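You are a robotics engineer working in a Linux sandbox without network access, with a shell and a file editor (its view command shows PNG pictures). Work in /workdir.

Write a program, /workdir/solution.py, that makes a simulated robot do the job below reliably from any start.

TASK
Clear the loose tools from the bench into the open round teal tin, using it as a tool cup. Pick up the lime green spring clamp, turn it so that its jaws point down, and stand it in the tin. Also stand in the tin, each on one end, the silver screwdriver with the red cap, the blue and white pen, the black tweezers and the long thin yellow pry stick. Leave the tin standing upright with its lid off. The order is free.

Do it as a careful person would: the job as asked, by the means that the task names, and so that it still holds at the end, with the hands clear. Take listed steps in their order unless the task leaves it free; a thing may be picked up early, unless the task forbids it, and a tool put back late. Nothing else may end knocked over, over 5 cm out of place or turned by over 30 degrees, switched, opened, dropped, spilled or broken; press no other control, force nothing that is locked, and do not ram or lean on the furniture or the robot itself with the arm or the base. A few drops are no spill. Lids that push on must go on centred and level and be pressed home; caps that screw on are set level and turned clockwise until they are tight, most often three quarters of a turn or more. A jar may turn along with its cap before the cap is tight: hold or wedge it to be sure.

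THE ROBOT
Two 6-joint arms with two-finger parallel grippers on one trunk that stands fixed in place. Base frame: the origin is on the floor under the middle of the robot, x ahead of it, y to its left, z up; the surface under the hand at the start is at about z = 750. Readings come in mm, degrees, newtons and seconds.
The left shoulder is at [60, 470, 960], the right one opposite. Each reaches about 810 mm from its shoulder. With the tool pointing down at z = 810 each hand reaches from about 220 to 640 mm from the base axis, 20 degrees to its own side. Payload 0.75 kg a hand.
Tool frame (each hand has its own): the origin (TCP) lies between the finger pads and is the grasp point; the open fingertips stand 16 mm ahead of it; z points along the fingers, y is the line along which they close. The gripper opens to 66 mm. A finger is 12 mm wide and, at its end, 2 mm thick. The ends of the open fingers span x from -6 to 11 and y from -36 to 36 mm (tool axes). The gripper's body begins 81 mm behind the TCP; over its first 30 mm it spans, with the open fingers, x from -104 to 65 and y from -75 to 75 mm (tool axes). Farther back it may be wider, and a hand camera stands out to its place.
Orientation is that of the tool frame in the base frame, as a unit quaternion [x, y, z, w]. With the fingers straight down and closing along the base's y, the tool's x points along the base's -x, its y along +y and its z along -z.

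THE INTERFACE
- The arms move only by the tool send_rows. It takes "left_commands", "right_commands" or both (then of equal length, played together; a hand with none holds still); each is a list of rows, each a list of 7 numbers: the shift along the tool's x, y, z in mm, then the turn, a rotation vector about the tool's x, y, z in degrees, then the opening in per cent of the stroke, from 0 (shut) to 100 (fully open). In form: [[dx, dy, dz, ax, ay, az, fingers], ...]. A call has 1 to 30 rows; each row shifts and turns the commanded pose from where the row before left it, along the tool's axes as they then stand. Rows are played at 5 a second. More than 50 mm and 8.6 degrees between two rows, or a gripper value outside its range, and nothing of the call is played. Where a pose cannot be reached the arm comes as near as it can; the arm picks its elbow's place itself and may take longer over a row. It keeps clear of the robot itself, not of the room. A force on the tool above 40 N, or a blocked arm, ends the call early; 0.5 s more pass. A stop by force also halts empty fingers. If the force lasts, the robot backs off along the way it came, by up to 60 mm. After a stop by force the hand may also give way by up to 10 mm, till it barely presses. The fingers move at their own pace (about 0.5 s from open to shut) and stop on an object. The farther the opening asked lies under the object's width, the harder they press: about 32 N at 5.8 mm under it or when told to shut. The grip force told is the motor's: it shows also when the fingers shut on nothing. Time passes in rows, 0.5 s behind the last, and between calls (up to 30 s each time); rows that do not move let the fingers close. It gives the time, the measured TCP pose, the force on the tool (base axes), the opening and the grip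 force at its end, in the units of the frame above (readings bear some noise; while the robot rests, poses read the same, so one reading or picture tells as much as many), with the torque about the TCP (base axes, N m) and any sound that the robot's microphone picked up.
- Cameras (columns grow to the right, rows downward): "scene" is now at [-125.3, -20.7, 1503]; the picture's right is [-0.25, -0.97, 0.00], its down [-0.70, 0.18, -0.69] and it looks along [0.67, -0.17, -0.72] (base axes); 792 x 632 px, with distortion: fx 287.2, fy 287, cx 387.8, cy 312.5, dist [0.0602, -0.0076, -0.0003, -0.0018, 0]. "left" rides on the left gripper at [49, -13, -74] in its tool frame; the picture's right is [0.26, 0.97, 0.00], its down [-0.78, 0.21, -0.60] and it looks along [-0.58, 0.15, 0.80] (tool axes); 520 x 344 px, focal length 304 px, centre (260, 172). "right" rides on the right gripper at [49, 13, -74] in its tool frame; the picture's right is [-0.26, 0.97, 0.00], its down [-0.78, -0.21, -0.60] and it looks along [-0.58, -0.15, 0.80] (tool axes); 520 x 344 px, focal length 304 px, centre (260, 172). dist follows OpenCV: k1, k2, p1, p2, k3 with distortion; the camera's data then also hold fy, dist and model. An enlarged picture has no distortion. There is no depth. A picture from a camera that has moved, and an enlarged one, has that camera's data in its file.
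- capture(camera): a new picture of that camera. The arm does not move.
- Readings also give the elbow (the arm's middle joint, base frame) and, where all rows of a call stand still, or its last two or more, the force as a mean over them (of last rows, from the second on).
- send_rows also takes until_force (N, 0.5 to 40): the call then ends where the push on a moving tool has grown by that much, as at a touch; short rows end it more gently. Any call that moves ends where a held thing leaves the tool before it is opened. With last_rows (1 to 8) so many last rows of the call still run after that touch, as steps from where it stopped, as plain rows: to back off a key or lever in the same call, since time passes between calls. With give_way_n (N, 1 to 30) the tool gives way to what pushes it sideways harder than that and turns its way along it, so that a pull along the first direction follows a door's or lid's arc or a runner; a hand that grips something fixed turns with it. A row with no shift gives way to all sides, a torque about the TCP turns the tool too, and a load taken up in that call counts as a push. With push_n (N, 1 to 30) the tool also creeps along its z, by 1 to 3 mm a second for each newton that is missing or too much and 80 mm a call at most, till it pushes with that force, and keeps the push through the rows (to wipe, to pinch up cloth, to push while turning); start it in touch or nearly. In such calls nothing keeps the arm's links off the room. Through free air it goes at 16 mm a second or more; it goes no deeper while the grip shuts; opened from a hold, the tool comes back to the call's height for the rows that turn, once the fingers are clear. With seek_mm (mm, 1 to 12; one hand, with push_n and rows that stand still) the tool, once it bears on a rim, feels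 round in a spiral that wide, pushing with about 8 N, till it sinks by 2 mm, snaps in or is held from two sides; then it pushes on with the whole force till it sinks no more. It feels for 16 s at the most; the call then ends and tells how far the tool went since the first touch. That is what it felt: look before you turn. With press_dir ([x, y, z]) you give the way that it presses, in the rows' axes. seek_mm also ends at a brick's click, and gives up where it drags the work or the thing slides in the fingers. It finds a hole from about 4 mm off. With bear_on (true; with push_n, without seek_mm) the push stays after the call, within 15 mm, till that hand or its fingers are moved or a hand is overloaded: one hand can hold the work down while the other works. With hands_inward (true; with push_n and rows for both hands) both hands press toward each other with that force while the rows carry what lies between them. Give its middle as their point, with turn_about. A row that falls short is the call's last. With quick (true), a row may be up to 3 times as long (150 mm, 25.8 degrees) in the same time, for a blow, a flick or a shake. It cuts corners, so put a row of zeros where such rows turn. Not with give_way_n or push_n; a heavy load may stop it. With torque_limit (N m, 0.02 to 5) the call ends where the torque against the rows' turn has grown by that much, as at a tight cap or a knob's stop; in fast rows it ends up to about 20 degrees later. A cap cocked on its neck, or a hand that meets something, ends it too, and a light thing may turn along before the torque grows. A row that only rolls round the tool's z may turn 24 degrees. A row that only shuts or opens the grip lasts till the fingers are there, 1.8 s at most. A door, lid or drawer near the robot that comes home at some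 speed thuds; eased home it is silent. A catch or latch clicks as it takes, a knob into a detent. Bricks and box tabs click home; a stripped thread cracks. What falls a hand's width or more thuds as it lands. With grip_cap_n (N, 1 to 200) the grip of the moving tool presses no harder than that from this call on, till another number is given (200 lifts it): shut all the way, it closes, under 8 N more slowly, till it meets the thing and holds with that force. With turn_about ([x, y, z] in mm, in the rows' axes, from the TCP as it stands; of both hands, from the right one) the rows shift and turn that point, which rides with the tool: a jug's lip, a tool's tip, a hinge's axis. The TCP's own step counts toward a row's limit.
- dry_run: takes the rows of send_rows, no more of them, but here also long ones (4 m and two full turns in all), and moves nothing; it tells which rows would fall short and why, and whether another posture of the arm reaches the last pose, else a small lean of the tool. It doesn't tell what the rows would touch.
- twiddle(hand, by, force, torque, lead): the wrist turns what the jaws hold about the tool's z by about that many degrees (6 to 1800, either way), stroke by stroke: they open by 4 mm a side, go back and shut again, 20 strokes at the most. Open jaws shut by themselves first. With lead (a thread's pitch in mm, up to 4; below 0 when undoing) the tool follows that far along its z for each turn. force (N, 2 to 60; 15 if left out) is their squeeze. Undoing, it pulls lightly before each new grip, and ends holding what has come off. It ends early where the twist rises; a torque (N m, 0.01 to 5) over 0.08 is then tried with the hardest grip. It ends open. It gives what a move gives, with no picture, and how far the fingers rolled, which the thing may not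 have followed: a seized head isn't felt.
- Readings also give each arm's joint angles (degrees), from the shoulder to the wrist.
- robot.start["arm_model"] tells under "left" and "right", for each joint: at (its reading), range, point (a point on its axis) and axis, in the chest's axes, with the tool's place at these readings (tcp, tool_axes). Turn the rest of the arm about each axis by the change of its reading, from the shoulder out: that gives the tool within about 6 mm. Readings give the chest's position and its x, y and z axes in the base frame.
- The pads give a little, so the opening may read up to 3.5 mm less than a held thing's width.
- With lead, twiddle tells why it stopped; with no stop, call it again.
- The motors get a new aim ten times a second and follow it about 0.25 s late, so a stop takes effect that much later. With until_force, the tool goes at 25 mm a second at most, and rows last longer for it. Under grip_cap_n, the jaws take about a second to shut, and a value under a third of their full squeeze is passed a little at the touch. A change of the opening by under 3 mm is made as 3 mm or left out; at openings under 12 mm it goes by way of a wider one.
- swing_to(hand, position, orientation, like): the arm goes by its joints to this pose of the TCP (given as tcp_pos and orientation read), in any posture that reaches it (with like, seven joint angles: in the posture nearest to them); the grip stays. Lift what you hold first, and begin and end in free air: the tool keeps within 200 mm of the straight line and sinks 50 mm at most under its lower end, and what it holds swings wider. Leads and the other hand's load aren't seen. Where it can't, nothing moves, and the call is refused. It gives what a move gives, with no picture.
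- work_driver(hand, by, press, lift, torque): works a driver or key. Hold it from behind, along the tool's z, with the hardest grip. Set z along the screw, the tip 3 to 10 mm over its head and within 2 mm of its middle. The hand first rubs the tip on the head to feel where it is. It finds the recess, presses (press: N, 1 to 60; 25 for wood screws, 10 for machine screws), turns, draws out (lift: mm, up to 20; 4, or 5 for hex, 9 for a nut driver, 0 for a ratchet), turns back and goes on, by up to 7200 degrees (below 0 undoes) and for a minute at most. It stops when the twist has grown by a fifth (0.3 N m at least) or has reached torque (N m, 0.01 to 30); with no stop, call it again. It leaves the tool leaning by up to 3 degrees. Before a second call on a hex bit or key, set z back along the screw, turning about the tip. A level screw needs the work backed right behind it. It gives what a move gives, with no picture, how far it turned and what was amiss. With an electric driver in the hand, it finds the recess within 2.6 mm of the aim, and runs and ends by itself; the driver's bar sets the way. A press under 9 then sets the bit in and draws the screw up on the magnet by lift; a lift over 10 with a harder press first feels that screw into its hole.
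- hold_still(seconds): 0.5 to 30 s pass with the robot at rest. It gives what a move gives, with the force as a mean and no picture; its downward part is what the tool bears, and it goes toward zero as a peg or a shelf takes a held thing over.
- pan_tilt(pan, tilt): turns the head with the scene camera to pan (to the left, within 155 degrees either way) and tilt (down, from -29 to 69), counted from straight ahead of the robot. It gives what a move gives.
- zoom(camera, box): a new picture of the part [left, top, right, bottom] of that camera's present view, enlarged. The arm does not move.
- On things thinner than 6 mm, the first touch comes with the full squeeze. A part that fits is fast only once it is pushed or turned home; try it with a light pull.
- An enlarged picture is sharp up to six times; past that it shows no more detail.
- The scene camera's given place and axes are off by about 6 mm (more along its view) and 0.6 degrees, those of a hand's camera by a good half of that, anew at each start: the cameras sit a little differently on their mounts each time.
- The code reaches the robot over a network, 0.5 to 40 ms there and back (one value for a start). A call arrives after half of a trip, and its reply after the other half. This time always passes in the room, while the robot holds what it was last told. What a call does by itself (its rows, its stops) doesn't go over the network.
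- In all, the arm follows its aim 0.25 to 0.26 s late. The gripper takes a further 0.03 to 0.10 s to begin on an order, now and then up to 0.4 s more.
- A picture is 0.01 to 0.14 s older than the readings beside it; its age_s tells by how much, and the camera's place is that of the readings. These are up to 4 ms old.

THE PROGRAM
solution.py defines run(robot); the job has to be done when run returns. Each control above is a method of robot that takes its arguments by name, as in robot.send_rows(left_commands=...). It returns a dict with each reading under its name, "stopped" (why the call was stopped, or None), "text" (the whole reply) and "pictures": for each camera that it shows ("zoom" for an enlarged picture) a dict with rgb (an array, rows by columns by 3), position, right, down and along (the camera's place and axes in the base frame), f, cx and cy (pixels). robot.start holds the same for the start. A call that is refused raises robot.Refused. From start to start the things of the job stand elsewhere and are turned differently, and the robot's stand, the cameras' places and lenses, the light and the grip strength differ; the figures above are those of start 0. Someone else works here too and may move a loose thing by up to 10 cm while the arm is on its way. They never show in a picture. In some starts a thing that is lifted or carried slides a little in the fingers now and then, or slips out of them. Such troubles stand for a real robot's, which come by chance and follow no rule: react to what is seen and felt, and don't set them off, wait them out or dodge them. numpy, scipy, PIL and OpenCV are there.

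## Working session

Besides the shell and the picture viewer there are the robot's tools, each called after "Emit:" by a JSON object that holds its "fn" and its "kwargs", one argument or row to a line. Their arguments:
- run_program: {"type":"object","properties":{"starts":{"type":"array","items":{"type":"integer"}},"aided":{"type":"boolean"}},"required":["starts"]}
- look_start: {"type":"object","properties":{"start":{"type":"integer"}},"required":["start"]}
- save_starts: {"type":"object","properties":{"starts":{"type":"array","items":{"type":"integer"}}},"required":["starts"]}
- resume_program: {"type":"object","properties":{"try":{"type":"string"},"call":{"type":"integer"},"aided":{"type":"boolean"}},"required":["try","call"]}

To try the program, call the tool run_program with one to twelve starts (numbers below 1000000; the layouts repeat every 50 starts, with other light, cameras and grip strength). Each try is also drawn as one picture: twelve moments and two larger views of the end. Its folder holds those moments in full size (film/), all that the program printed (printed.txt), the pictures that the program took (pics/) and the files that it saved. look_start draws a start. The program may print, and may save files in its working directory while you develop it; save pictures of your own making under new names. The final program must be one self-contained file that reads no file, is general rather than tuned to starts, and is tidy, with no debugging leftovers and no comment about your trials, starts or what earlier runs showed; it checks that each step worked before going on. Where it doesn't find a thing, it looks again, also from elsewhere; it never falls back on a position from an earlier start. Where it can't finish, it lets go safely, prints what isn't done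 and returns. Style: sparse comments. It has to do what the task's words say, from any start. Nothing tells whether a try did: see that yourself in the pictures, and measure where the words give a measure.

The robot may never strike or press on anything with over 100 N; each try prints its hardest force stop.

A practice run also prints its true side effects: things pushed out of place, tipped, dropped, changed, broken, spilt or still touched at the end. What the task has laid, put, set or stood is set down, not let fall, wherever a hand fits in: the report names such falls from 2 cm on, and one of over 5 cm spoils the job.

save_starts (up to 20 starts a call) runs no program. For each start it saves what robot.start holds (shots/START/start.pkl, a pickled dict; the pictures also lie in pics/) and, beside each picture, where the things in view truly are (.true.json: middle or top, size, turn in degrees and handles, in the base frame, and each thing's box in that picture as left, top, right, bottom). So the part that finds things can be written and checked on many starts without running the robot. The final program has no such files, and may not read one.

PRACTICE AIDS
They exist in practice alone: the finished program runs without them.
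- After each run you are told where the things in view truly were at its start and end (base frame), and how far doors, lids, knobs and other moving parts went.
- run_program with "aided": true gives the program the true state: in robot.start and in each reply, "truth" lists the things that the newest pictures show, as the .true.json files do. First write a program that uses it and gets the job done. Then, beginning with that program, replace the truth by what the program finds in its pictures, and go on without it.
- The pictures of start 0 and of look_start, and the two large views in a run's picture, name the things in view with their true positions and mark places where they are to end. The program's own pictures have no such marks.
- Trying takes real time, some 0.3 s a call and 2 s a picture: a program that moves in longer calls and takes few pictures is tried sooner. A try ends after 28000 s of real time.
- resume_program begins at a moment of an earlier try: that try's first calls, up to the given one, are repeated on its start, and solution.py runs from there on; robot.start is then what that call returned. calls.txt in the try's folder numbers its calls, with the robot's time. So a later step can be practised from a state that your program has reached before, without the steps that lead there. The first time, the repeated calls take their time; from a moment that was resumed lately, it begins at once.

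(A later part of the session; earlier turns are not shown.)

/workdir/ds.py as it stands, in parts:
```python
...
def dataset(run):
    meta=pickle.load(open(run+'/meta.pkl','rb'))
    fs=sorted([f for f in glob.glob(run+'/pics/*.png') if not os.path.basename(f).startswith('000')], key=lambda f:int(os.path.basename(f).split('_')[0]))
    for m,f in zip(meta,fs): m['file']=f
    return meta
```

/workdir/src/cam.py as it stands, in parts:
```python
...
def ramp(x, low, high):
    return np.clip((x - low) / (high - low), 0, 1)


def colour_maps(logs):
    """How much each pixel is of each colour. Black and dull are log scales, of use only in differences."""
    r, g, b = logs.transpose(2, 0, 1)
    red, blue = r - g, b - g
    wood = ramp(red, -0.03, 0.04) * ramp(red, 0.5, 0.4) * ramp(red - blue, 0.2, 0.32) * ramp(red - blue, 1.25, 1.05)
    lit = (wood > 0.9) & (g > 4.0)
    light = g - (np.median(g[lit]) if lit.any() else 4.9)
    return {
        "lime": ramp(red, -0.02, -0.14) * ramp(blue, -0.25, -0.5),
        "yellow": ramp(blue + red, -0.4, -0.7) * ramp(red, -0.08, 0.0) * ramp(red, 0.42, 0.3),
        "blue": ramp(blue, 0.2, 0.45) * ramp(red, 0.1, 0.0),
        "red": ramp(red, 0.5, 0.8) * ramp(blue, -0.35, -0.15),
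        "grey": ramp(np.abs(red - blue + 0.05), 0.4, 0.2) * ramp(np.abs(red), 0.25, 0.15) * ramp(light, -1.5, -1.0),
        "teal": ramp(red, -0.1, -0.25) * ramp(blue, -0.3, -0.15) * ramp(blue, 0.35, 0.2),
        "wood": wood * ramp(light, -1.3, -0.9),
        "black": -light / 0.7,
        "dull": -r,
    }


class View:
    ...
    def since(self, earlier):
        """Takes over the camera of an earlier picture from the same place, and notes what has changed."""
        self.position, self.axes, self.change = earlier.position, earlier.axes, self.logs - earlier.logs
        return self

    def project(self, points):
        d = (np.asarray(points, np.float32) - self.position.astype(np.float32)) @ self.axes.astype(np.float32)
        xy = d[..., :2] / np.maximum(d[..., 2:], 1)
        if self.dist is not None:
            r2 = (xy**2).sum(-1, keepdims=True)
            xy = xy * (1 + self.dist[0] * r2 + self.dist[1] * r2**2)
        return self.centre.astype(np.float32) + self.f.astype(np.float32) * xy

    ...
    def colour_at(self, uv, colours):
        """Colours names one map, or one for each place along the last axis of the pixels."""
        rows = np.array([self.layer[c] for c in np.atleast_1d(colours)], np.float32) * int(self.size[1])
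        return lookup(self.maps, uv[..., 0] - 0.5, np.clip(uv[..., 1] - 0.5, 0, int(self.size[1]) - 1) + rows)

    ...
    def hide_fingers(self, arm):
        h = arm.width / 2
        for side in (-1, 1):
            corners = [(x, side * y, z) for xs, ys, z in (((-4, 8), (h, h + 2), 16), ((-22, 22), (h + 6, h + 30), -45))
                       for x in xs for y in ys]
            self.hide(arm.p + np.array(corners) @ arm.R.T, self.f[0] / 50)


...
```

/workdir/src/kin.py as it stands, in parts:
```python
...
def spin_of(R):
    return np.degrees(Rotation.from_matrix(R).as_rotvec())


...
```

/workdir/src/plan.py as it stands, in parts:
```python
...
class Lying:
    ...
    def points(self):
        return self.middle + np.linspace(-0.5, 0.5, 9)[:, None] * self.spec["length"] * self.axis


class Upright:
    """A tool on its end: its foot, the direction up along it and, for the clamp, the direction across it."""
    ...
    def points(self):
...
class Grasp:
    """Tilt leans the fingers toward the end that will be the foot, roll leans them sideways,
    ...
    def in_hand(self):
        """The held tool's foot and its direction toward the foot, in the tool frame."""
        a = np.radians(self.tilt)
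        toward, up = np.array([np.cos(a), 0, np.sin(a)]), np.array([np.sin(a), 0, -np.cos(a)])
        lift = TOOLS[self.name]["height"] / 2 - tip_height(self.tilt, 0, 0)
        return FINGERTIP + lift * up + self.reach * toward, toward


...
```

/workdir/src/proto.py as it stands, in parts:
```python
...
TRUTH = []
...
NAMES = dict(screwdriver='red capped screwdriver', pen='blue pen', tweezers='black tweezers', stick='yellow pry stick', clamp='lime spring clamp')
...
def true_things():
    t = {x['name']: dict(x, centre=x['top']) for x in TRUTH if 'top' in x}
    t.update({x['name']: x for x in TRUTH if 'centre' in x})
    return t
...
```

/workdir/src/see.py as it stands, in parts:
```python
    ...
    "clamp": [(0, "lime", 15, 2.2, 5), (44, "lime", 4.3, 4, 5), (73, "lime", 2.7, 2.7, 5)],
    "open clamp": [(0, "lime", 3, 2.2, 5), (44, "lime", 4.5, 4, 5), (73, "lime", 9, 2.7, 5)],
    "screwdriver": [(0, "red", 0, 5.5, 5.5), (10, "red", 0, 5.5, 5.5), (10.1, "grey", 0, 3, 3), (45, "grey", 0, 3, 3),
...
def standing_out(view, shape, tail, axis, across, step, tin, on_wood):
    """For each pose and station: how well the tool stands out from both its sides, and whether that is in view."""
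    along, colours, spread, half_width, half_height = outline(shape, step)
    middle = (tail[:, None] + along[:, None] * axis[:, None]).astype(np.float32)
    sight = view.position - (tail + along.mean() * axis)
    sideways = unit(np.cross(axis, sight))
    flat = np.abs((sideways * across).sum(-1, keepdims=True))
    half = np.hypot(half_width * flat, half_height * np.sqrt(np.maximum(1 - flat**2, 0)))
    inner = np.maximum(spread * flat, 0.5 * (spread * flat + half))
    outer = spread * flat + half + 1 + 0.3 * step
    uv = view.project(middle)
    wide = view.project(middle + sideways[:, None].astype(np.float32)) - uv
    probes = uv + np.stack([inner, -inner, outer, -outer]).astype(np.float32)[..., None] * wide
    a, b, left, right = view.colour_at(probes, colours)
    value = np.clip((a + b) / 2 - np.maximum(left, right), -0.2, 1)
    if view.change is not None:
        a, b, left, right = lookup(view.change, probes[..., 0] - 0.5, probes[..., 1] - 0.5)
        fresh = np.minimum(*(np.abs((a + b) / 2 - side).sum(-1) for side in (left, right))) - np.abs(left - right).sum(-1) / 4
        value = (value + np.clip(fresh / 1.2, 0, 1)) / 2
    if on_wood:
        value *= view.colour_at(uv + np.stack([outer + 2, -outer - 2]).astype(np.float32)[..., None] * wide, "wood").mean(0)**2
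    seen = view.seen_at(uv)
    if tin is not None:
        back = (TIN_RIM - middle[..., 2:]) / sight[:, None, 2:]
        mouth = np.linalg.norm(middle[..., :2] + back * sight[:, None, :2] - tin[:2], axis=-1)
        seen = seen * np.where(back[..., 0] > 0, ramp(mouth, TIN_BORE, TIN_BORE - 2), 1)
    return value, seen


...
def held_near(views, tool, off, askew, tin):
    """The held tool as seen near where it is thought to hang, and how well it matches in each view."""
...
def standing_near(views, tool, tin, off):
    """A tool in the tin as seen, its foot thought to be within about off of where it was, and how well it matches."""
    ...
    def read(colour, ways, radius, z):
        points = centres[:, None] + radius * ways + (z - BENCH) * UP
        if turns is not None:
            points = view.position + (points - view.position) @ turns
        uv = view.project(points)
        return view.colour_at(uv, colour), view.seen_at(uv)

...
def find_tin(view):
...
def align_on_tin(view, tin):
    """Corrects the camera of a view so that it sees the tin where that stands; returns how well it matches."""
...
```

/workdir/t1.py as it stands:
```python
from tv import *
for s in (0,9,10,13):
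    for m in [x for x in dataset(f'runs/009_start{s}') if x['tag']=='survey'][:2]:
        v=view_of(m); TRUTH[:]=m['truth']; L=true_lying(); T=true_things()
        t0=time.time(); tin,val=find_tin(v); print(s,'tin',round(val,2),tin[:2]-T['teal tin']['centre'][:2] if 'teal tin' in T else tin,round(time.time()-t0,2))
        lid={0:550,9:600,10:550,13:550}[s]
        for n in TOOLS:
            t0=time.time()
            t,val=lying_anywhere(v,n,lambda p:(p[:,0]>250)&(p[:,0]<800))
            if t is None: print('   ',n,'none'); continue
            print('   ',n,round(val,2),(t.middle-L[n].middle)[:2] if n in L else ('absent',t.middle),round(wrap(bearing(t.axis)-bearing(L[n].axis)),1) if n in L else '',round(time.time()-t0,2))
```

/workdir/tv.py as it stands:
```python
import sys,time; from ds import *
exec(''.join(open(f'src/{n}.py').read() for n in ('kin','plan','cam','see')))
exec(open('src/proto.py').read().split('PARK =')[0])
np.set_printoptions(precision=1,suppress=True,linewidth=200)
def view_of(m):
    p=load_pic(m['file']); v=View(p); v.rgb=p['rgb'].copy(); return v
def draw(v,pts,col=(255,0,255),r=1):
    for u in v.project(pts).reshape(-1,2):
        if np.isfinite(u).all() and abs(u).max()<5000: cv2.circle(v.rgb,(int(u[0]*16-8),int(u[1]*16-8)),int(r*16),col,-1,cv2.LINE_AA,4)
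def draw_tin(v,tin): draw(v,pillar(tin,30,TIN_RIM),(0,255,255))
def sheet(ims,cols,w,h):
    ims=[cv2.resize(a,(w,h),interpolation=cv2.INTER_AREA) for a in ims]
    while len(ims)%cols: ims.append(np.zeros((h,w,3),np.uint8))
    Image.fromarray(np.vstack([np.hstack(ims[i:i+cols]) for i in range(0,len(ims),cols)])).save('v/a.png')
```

View /workdir/v/a.png

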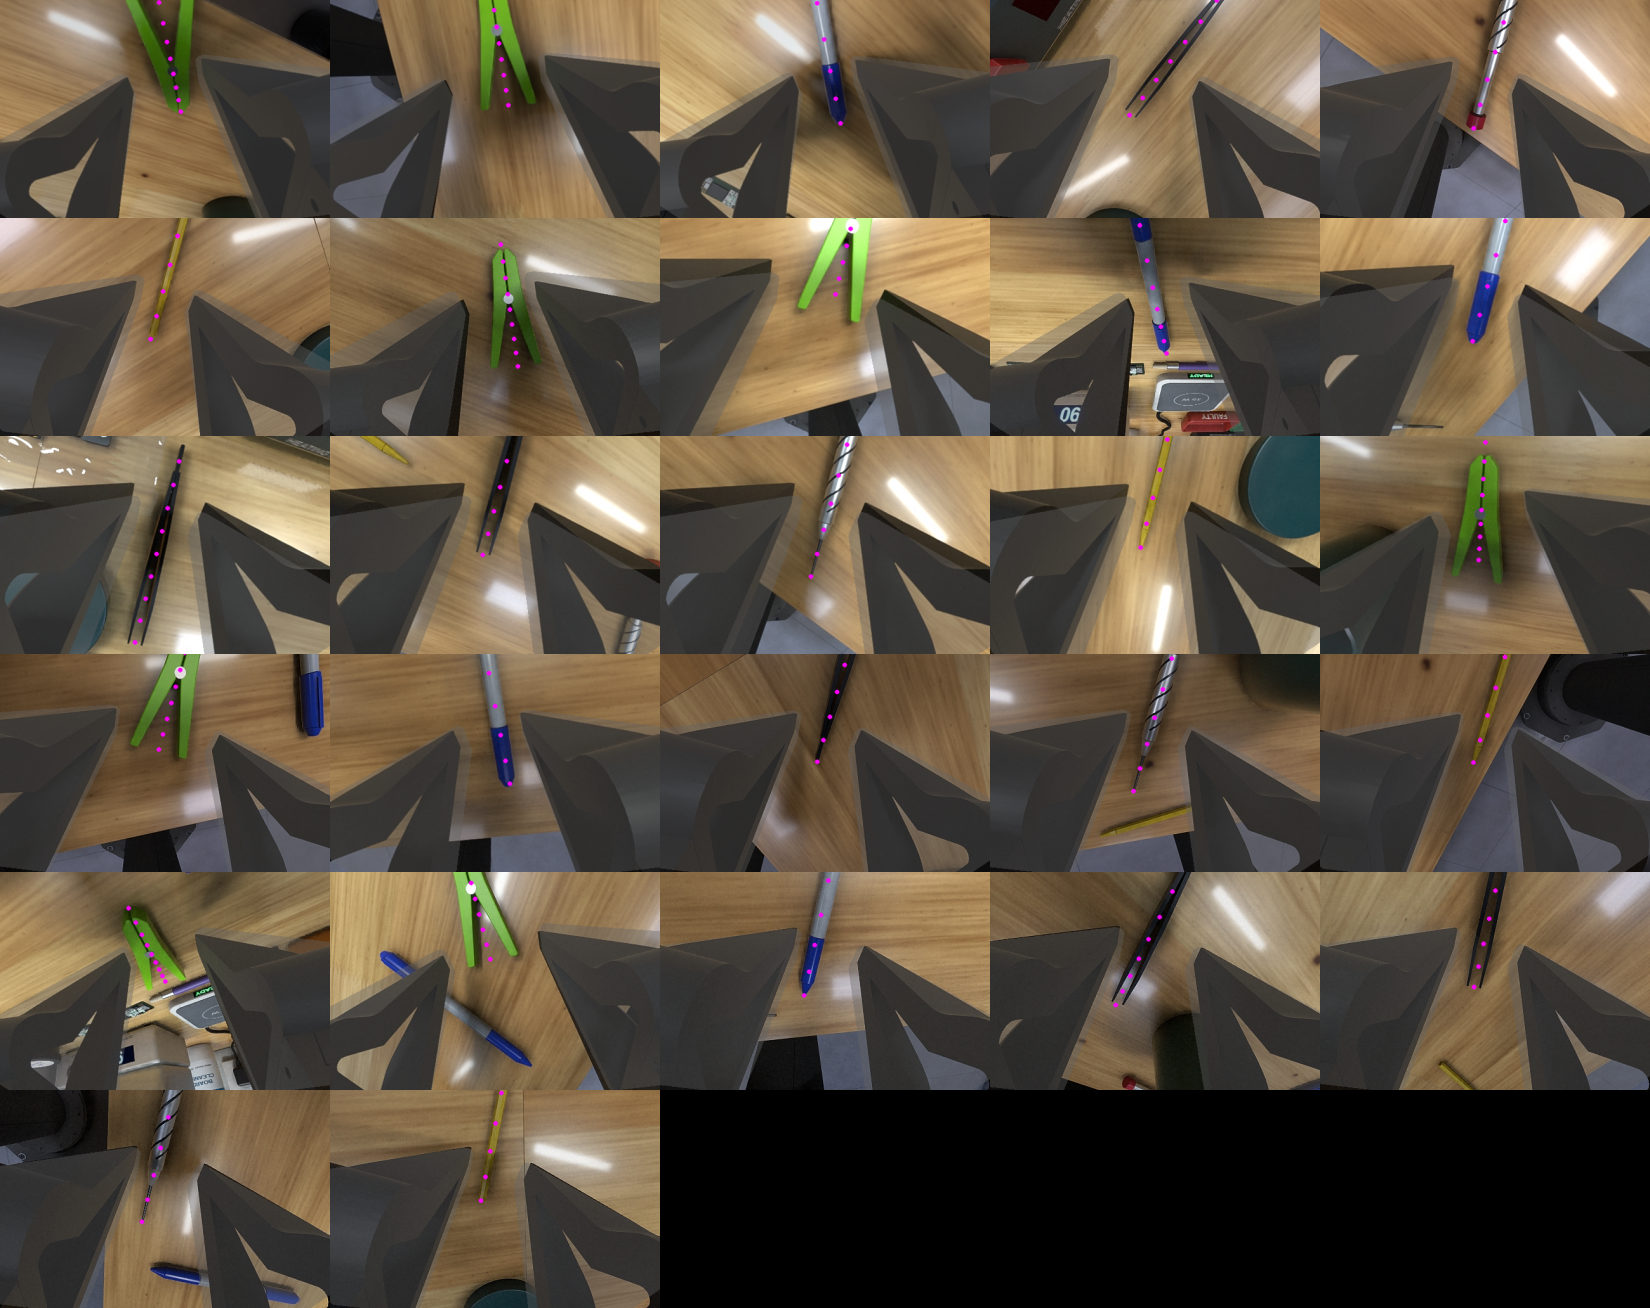

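```bash
cd /workdir; python - <<'E'
s=open('/workdir/src/cam.py').read()
s=s.replace('''    light = g - (np.median(g[lit]) if lit.any() else 4.9)''','''    light = logs.max(-1) - (np.median(r[lit]) if lit.any() else 5.1)''')
s=s.replace('ramp(light, -1.5, -1.0)','ramp(light, -1.7, -1.2)')
open('/workdir/src/cam.py','w').write(s)
E
python t1.py | grep -E "tweez|tin" | awk '{printf "%s | ", $0} NR%4==0{print ""}'
cat > t3.py <<'E'
from tv import *
class A: pass
ims=[]
for s in map(int,sys.argv[1:]):
    D=dataset(f'runs/009_start{s}')
    for i,m in enumerate(D):
        if m['tag']!='held_side' or m['width']<1: continue
        es,ec,hs,hc=[view_of(D[j]) for j in (i-2,i-1,i,i+1)]
        a=A(); a.p,a.R=m['watch']; a.width=66; es.hide_fingers(a); hs.hide_fingers(a)
        t0=time.time()
        tin,val=find_tin(hc); p0,R0=hs.position.copy(),hs.axes.copy()
        v2=align_on_tin(hs,tin)
        es.position,es.axes=hs.position,hs.axes
        hs.since(es); hc.since(ec)
        G=m['grasp']; n=m['name']; g=Grasp(**{k:G[k] for k in 'hand name end reach tilt roll skew opening cost'.split()})
        foot,toward=g.in_hand(); end=g.end*(-1 if n=='stick' else 1)
        tool=Upright(n,end,m['p']+m['R']@foot,-m['R']@toward,m['R'][:,1])
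        t,vals=held_near([hs,hc],tool,[12,12,8],5,tin)
        TRUTH[:]=D[i+1]['truth']; T=true_things(); tr=T[NAMES[n]]; off=tin-np.array(T['teal tin']['centre']); off[2]=0
        mid=t.foot+t.rise*(t.spec['length']/2-(4*end if n=='screwdriver' else 0))
        c=np.array(tr['centre'])
        if n=='clamp' and 'clamp arm' in T: c=(c+T['clamp arm']['centre'])/2
        print(s,n,'tin %.2f %.2f'%(val,v2),spin_of(hs.axes@R0.T),hs.position-p0,'held',np.round(vals,2)*100,t.foot-tool.foot,'%.1f'%np.degrees(np.arccos(t.rise@tool.rise)),'err',mid-off-c,'%.1f'%(t.foot[2]-tr['foot_top_z'][0]),'%.1fs'%(time.time()-t0))
        for v in (hs,hc):
            draw_tin(v,tin); draw(v,t.points()[::2],r=1.5); c=v.project(tin+[0,0,105]); r=v.f[0]*120/np.linalg.norm(tin+[0,0,105]-v.position)
            ims.append(np.array(Image.fromarray(v.rgb).crop((c[0]-r*.6,c[1]-r,c[0]+r*.6,c[1]+r))))
sheet(ims,10,180,300)
E
python t3.py 0 9 10 13
```

```text
0 tin 0.87 [ 2.1 -0.6] 0.07 |     tweezers 0.51 [ 140.6 -191. ] 178.0 0.22 | 0 tin 0.53 [-13.7 273.1] 0.07 |     tweezers 0.85 [0.6 0.2] 2.1 0.22 | 
9 tin 0.59 [4.7 0.8] 0.07 |     tweezers 0.49 [ 158.  -284.2] -90.9 0.21 | 9 tin 0.85 [ 4.4 -0.1] 0.07 |     tweezers 0.83 [4.8 0.3] -0.1 0.21 | 
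10 tin 0.59 [-3.3 12.2] 0.07 |     tweezers 0.5 [ 278.9 -313.3] -137.4 0.22 | 10 tin 0.84 [-3.3 10.8] 0.07 |     tweezers 0.83 [-5.4 10.9] 0.7 0.22 | 
13 tin 0.83 [9.1 4.9] 0.07 |     tweezers 0.37 [ 121.4 -266.7] -107.2 0.22 | 13 tin 0.86 [9. 5.] 0.07 |     tweezers 0.82 [10.2  8.4] 1.1 0.22 | 
0 clamp tin 0.84 0.80 [-1.6  2.1  3.1] [-2.4  8.4 -0.3] held [57. 33.] [-0.8  3.7  7. ] 3.2 err [2.7 2.  7.3] 11.1 0.5s
0 pen tin 0.74 0.82 [0.4 1.2 1.8] [-0.7  2.6  4.2] held [34. 47.] [ 2.5  9.3 -0.5] 3.6 err [ 0.1 -0.6  1.9] 3.1 0.7s
0 screwdriver tin 0.70 0.74 [-2.3 -0.2  1.3] [-1.1 -3.9  5.9] held [28. 40.] [ 5.2 -4.9  3.7] 3.3 err [ 1.1 -0.7  0.3] 1.5 0.6s
0 stick tin 0.69 0.75 [-2.5 -0.8  1.9] [-1.4 -5.1  5.6] held [55. 71.] [ 4.6 -3.8  7. ] 2.5 err [0.4 0.1 1.2] 1.3 0.6s
9 clamp tin 0.84 0.84 [-2.  -3.9  2.4] [-3.2 -6.5  7.6] held [44. 38.] [ 2.9 -2.2  4.2] 3.9 err [-0.7 -2.6  9.4] 12.7 0.5s
9 pen tin 0.68 0.76 [-2.4 -5.5  3.5] [-3.1 -6.4  5.2] held [54. 46.] [-2.  -3.5 -2.6] 2.1 err [-2.1  0.2  1.4] 3.3 0.6s
9 tweezers tin 0.59 0.73 [-2.1 -4.2  2.5] [-3.2 -6.6  7.8] held [58. 63.] [ 2.  -7.1  3. ] 1.0 err [-0.6 -0.6  0.1] 0.6 0.6s
9 screwdriver tin 0.55 0.62 [-1.9 -4.3  2.4] [-2.9 -5.9  6. ] held [24. 37.] [ 1.  -6.6 -0.5] 0.3 err [-1.9 -0.4 -2.2] -9.5 0.6s
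9 stick tin 0.58 0.65 [-1.7 -6.   3.6] [-4.6 -9.5  3.3] held [67. 72.] [ 0.7 -9.6  2.6] 1.8 err [-3.3 -1.2  0.8] 1.5 0.6s
10 clamp tin 0.76 0.75 [-3.5 -4.2  6.2] [ 1.4  6.5 -4.3] held [53. 47.] [-2.1 13.3  6. ] 1.4 err [ 0.7 -1.6  9.4] 12.4 0.5s
10 pen tin 0.69 0.72 [0.5 1.5 2.3] [-1.8  6.2  5.5] held [49. 53.] [-17.7  33.9  -0.5] 1.9 err [-0.3 -1.2  0.8] 2.4 0.7s
10 tweezers tin 0.67 0.71 [-4.8 -2.   4.3] [ 3.4 15.4  0.5] held [64. 55.] [-1.8 15.9 -7.7] 0.8 err [ 2.7 -0.3 -0.3] 0.3 0.6s
10 screwdriver tin 0.56 0.72 [-4.8 -3.4  5.6] [ 3.  13.4 -0.6] held [43. 36.] [-5.1 13.9 -6.2] 1.8 err [-2.  -1.7 -3.1] -10.4 0.6s
10 stick tin 0.58 0.68 [-5.2 -3.9  6.1] [ 2.9 13.3  0.7] held [55. 67.] [-3.7 13.2 -0.6] 1.0 err [-1.6  1.1  0.7] 1.3 0.6s
13 clamp tin 0.77 0.78 [ 3.1 -1.7  0.4] [-0.4  1.2 -2.2] held [64. 38.] [9.  4.  9.8] 1.9 err [-0.1  2.7 13. ] 15.6 0.5s
13 tweezers tin 0.41 0.70 [ 1.6 -1.4 -1.6] [-0.3 -1.6 14.7] held [46. 44.] [-9.5 -3.4 -0.9] 4.7 err [-2.8 -0.8  1.8] 1.9 0.6s
13 screwdriver tin 0.48 0.59 [ 1.1 -0.9 -2.1] [ 0.2  1.  17. ] held [ 9. 25.] [-6.1 -5.9 -5.3] 2.9 err [-0.8  2.8 -1.6] -8.9 0.6s
13 stick tin 0.61 0.68 [ 1.  -1.4 -1.6] [ 0.3  1.4 17.7] held [71. 71.] [-11.3  -5.6  -0.3] 2.3 err [-4.1  0.4  5. ] 5.4 0.6s
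```

View /workdir/v/a.png

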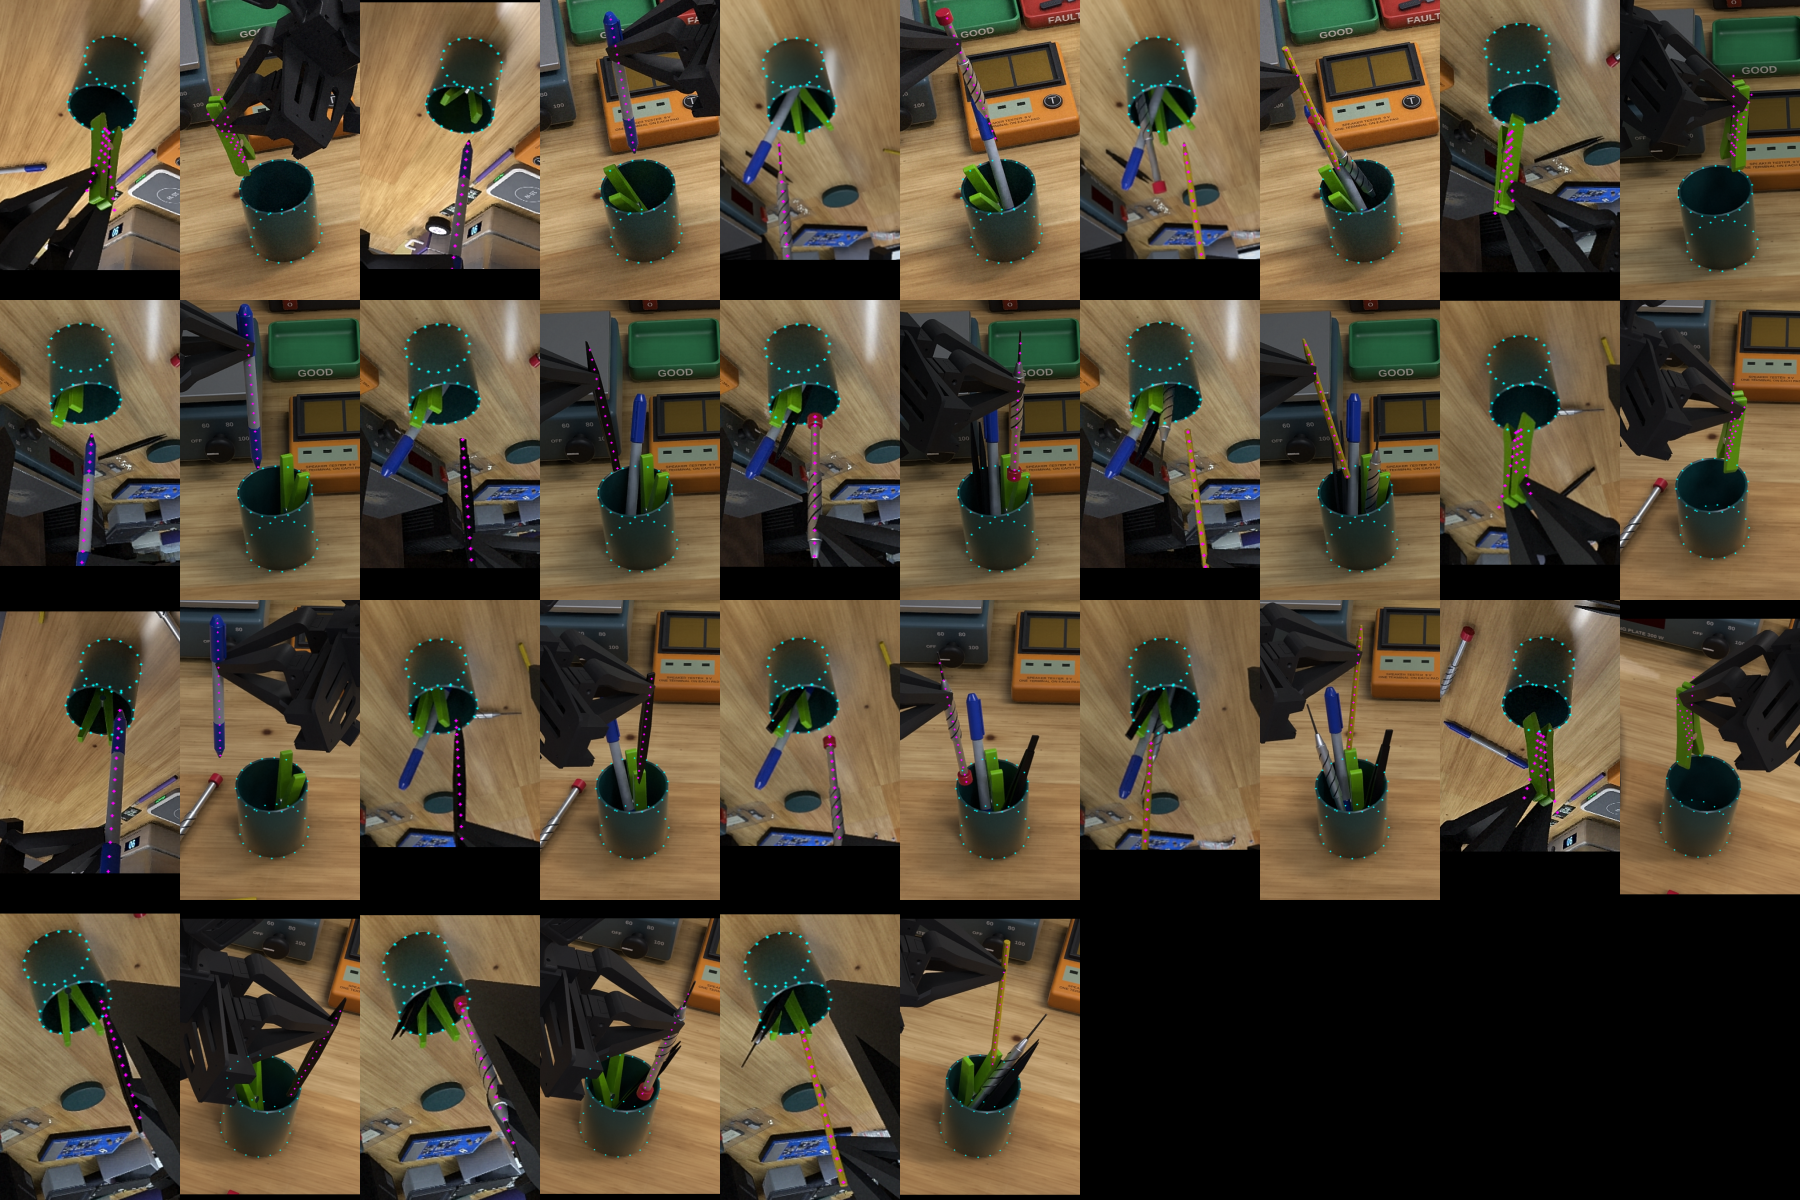

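```bash
cd /workdir; python - <<'E'
s=open('/workdir/src/see.py').read()
a=s.index('    flat = np.abs((sideways * across)'); b=s.index('    a, b, left, right = view.colour_at')
s=s[:a]+'''    facing = (sideways * across).sum(-1, keepdims=True)
    flat, edgewise = np.abs(facing), np.sqrt(np.maximum(1 - facing**2, 0))
    half = np.where(spread > 0, half_width * flat + half_height * edgewise, np.hypot(half_width * flat, half_height * edgewise))
    uv = view.project(middle)
    wide = view.project(middle + sideways[:, None]) - uv
    arm = view.project(middle + spread[:, None] * (np.sign(facing) * across)[:, None]) - uv if spread.any() else 0
    inner = arm + np.maximum(half - spread * flat, 0)[..., None] / 2 * wide
    outer = arm + (half + 1 + 0.3 * step)[..., None] * wide
    probes = uv + np.stack([inner, -inner, outer, -outer])
'''+s[b:]
s=s.replace('''view.colour_at(uv + np.stack([outer + 2, -outer - 2]).astype(np.float32)[..., None] * wide, "wood")''','''view.colour_at(uv + np.stack([outer + 2 * wide, -outer - 2 * wide]), "wood")''')
s=s.replace('''"open clamp": [(0, "lime", 3, 2.2, 5), (44, "lime", 4.5, 4, 5), (73, "lime", 9, 2.7, 5)]''','''"open clamp": [(0, "lime", 4.2, 2.2, 5), (44, "lime", 4.5, 4, 5), (75, "lime", 9.7, 2.7, 5)]''')
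open('/workdir/src/see.py','w').write(s)
E
python t3.py 0 9 10 13 | grep clamp
cat > t4.py <<'E'
from tv import *
class A: pass
ims=[]
for s in map(int,sys.argv[1:]):
    D=dataset(f'runs/009_start{s}'); standing={}
    for i,m in enumerate(D):
        if m['tag']!='stood_side' or D[i-4]['width']<1: continue
        es,ec,hs,hc=[view_of(D[j]) for j in (i-6,i-5,i,i+1)]
        a=A(); a.p,a.R=m['watch']; a.width=66; hs.hide_fingers(a)
        t0=time.time()
        tin,val=find_tin(hc); v2=align_on_tin(hs,tin)
        n=m['name']; S=m['standing'][n]
        standing[n]=Upright(n,S['end']*(-1 if n=='stick' else 1),S['foot']-m['tin']*[1,1,0]+tin*[1,1,0],S['rise'],S['across'])
        TRUTH[:]=D[i+1]['truth']; T=true_things(); off=tin-np.array(T['teal tin']['centre']); off[2]=0
        out=f'{s} {n} tin {val:.2f} {v2:.2f} '
        for k in standing:
            hs.change,hc.change=(hs.logs-es.logs,hc.logs-ec.logs) if k==n and 0 else (None,None)
            t,val=standing_near([hs,hc],standing[k],tin,8); standing[k]=t
            if NAMES[k] not in T: continue
            tr=T[NAMES[k]]; mid=t.foot+t.rise*(t.spec['length']/2-(4*t.end if k=='screwdriver' else 0)); c=np.array(tr['centre'])
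            if k=='clamp' and 'clamp arm' in T: c=(c+T['clamp arm']['centre'])/2
            out+=f'| {k[:3]} {val:.2f} {np.round(mid-off-c).astype(int)} z{t.foot[2]-753:.0f} '
        print(out,'%.1fs'%(time.time()-t0))
        for v in (hs,hc):
            draw_tin(v,tin)
            for t in standing.values(): draw(v,t.points()[::2],r=1.2,col=(255,0,255) if t.name!='tweezers' else (255,255,255))
            c=v.project(tin+[0,0,70]); r=v.f[0]*85/np.linalg.norm(tin+[0,0,70]-v.position)
            ims.append(np.array(Image.fromarray(v.rgb).crop((c[0]-r*.7,c[1]-r,c[0]+r*.7,c[1]+r))))
sheet(ims,10,190,271)
E
python t4.py 0 9 10 13
```

```text
0 clamp tin 0.84 0.80 [-1.6  2.1  3.1] [-2.4  8.4 -0.3] held [70. 50.] [-2.4  3.1  2.6] 4.1 err [2.6 1.3 2.9] 6.8 0.6s
9 clamp tin 0.84 0.84 [-2.  -3.9  2.4] [-3.2 -6.5  7.6] held [74. 54.] [ 0.4 -2.9 -0.5] 2.7 err [-1.9 -2.4  4.8] 8.0 0.6s
10 clamp tin 0.76 0.75 [-3.5 -4.2  6.2] [ 1.4  6.5 -4.3] held [73. 60.] [-3.5 13.6 -0.6] 3.4 err [ 0.4 -1.8  2.6] 5.9 0.6s
13 clamp tin 0.77 0.78 [ 3.1 -1.7  0.4] [-0.4  1.2 -2.2] held [72. 58.] [ 6.6  1.5 -3.6] 2.1 err [-2.5  0.3 -0.4] 2.3 0.5s
0 clamp tin 0.72 0.82 | cla 0.97 [11  1 -1] z5  0.4s
0 pen tin 0.70 0.80 | cla 0.94 [9 2 1] z7 | pen 0.99 [ 0 -3  1] z-1  0.7s
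0 screwdriver tin 0.69 0.74 | cla 0.76 [7 3 5] z11 | pen 0.56 [3 2 1] z2 | scr 0.46 [-28   0  -6] z1  0.9s
0 stick tin 0.68 0.70 | cla 0.82 [5 2 6] z11 | pen 0.45 [-2 -5  5] z0 | scr 0.49 [-29   1  -8] z-0 | sti 1.12 [-1 -1  3] z3  1.2s
9 clamp tin 0.68 0.77 | cla 0.80 [ 0 -1  4] z7  0.4s
9 pen tin 0.62 0.74 | cla 0.84 [ 0 -1  6] z9 | pen 0.80 [2 0 2] z2  0.7s
9 tweezers tin 0.56 0.72 | cla 0.79 [-1 -1  4] z7 | pen 0.81 [ 2  1 -1] z0 | twe 0.60 [2 1 0] z3  0.9s
9 screwdriver tin 0.59 0.66 | cla 0.69 [0 0 4] z7 | pen 0.82 [ 0 -1  3] z3 | twe 0.41 [2 0 0] z0 | scr 0.37 [ 8 16 -5] z-2  1.2s
9 stick tin 0.52 0.62 | cla 0.76 [ 7  9 -1] z3 | pen 0.74 [4 1 0] z2 | twe 0.58 [-33  -5  14] z22 | scr 0.44 [ 8 16 -6] z-3 | sti 0.93 [ 2  1 -2] z2  1.5s
10 clamp tin 0.69 0.75 | cla 0.97 [-1  1  3] z8  0.4s
10 pen tin 0.70 0.72 | cla 0.98 [-3 -1  9] z12 | pen 1.09 [-2  0  3] z2  0.7s
10 tweezers tin 0.64 0.71 | cla 0.83 [-1 -2  2] z6 | pen 0.95 [ 0 -2  0] z1 | twe 0.83 [ 4 -1  5] z8  1.0s
10 screwdriver tin 0.59 0.69 | cla 0.84 [1 0 4] z6 | pen 0.74 [0 0 0] z1 | twe 0.83 [4 1 3] z5 | scr 0.57 [-1  1  0] z5  1.2s
10 stick tin 0.61 0.63 | cla 1.04 [-8  6  7] z15 | pen 0.80 [ 2 -1 -1] z2 | twe 0.59 [ 4  1 -1] z2 | scr 0.73 [ 2  1 -4] z1 | sti -0.16 [  2 -72  59] z-0  1.5s
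13 clamp tin 0.67 0.76 | cla 0.91 [ 0 -2  0] z4  0.4s
13 tweezers tin 0.63 0.69 | cla 0.87 [-2 -3  0] z4 | twe 0.70 [-3 -4  4] z5  0.7s
13 screwdriver tin 0.61 0.68 | cla 1.27 [-7  0 15] z18 | twe 0.68 [ 0 -1  4] z5 | scr 0.59 [ 3 -1  1] z2  0.9s
13 stick tin 0.68 0.61 | cla 1.02 [ 8 -3 -2] z5 | twe 0.83 [-2 -2  1] z2 | scr 0.62 [4 1 1] z3 | sti 1.03 [2 1 2] z4  1.2s
```

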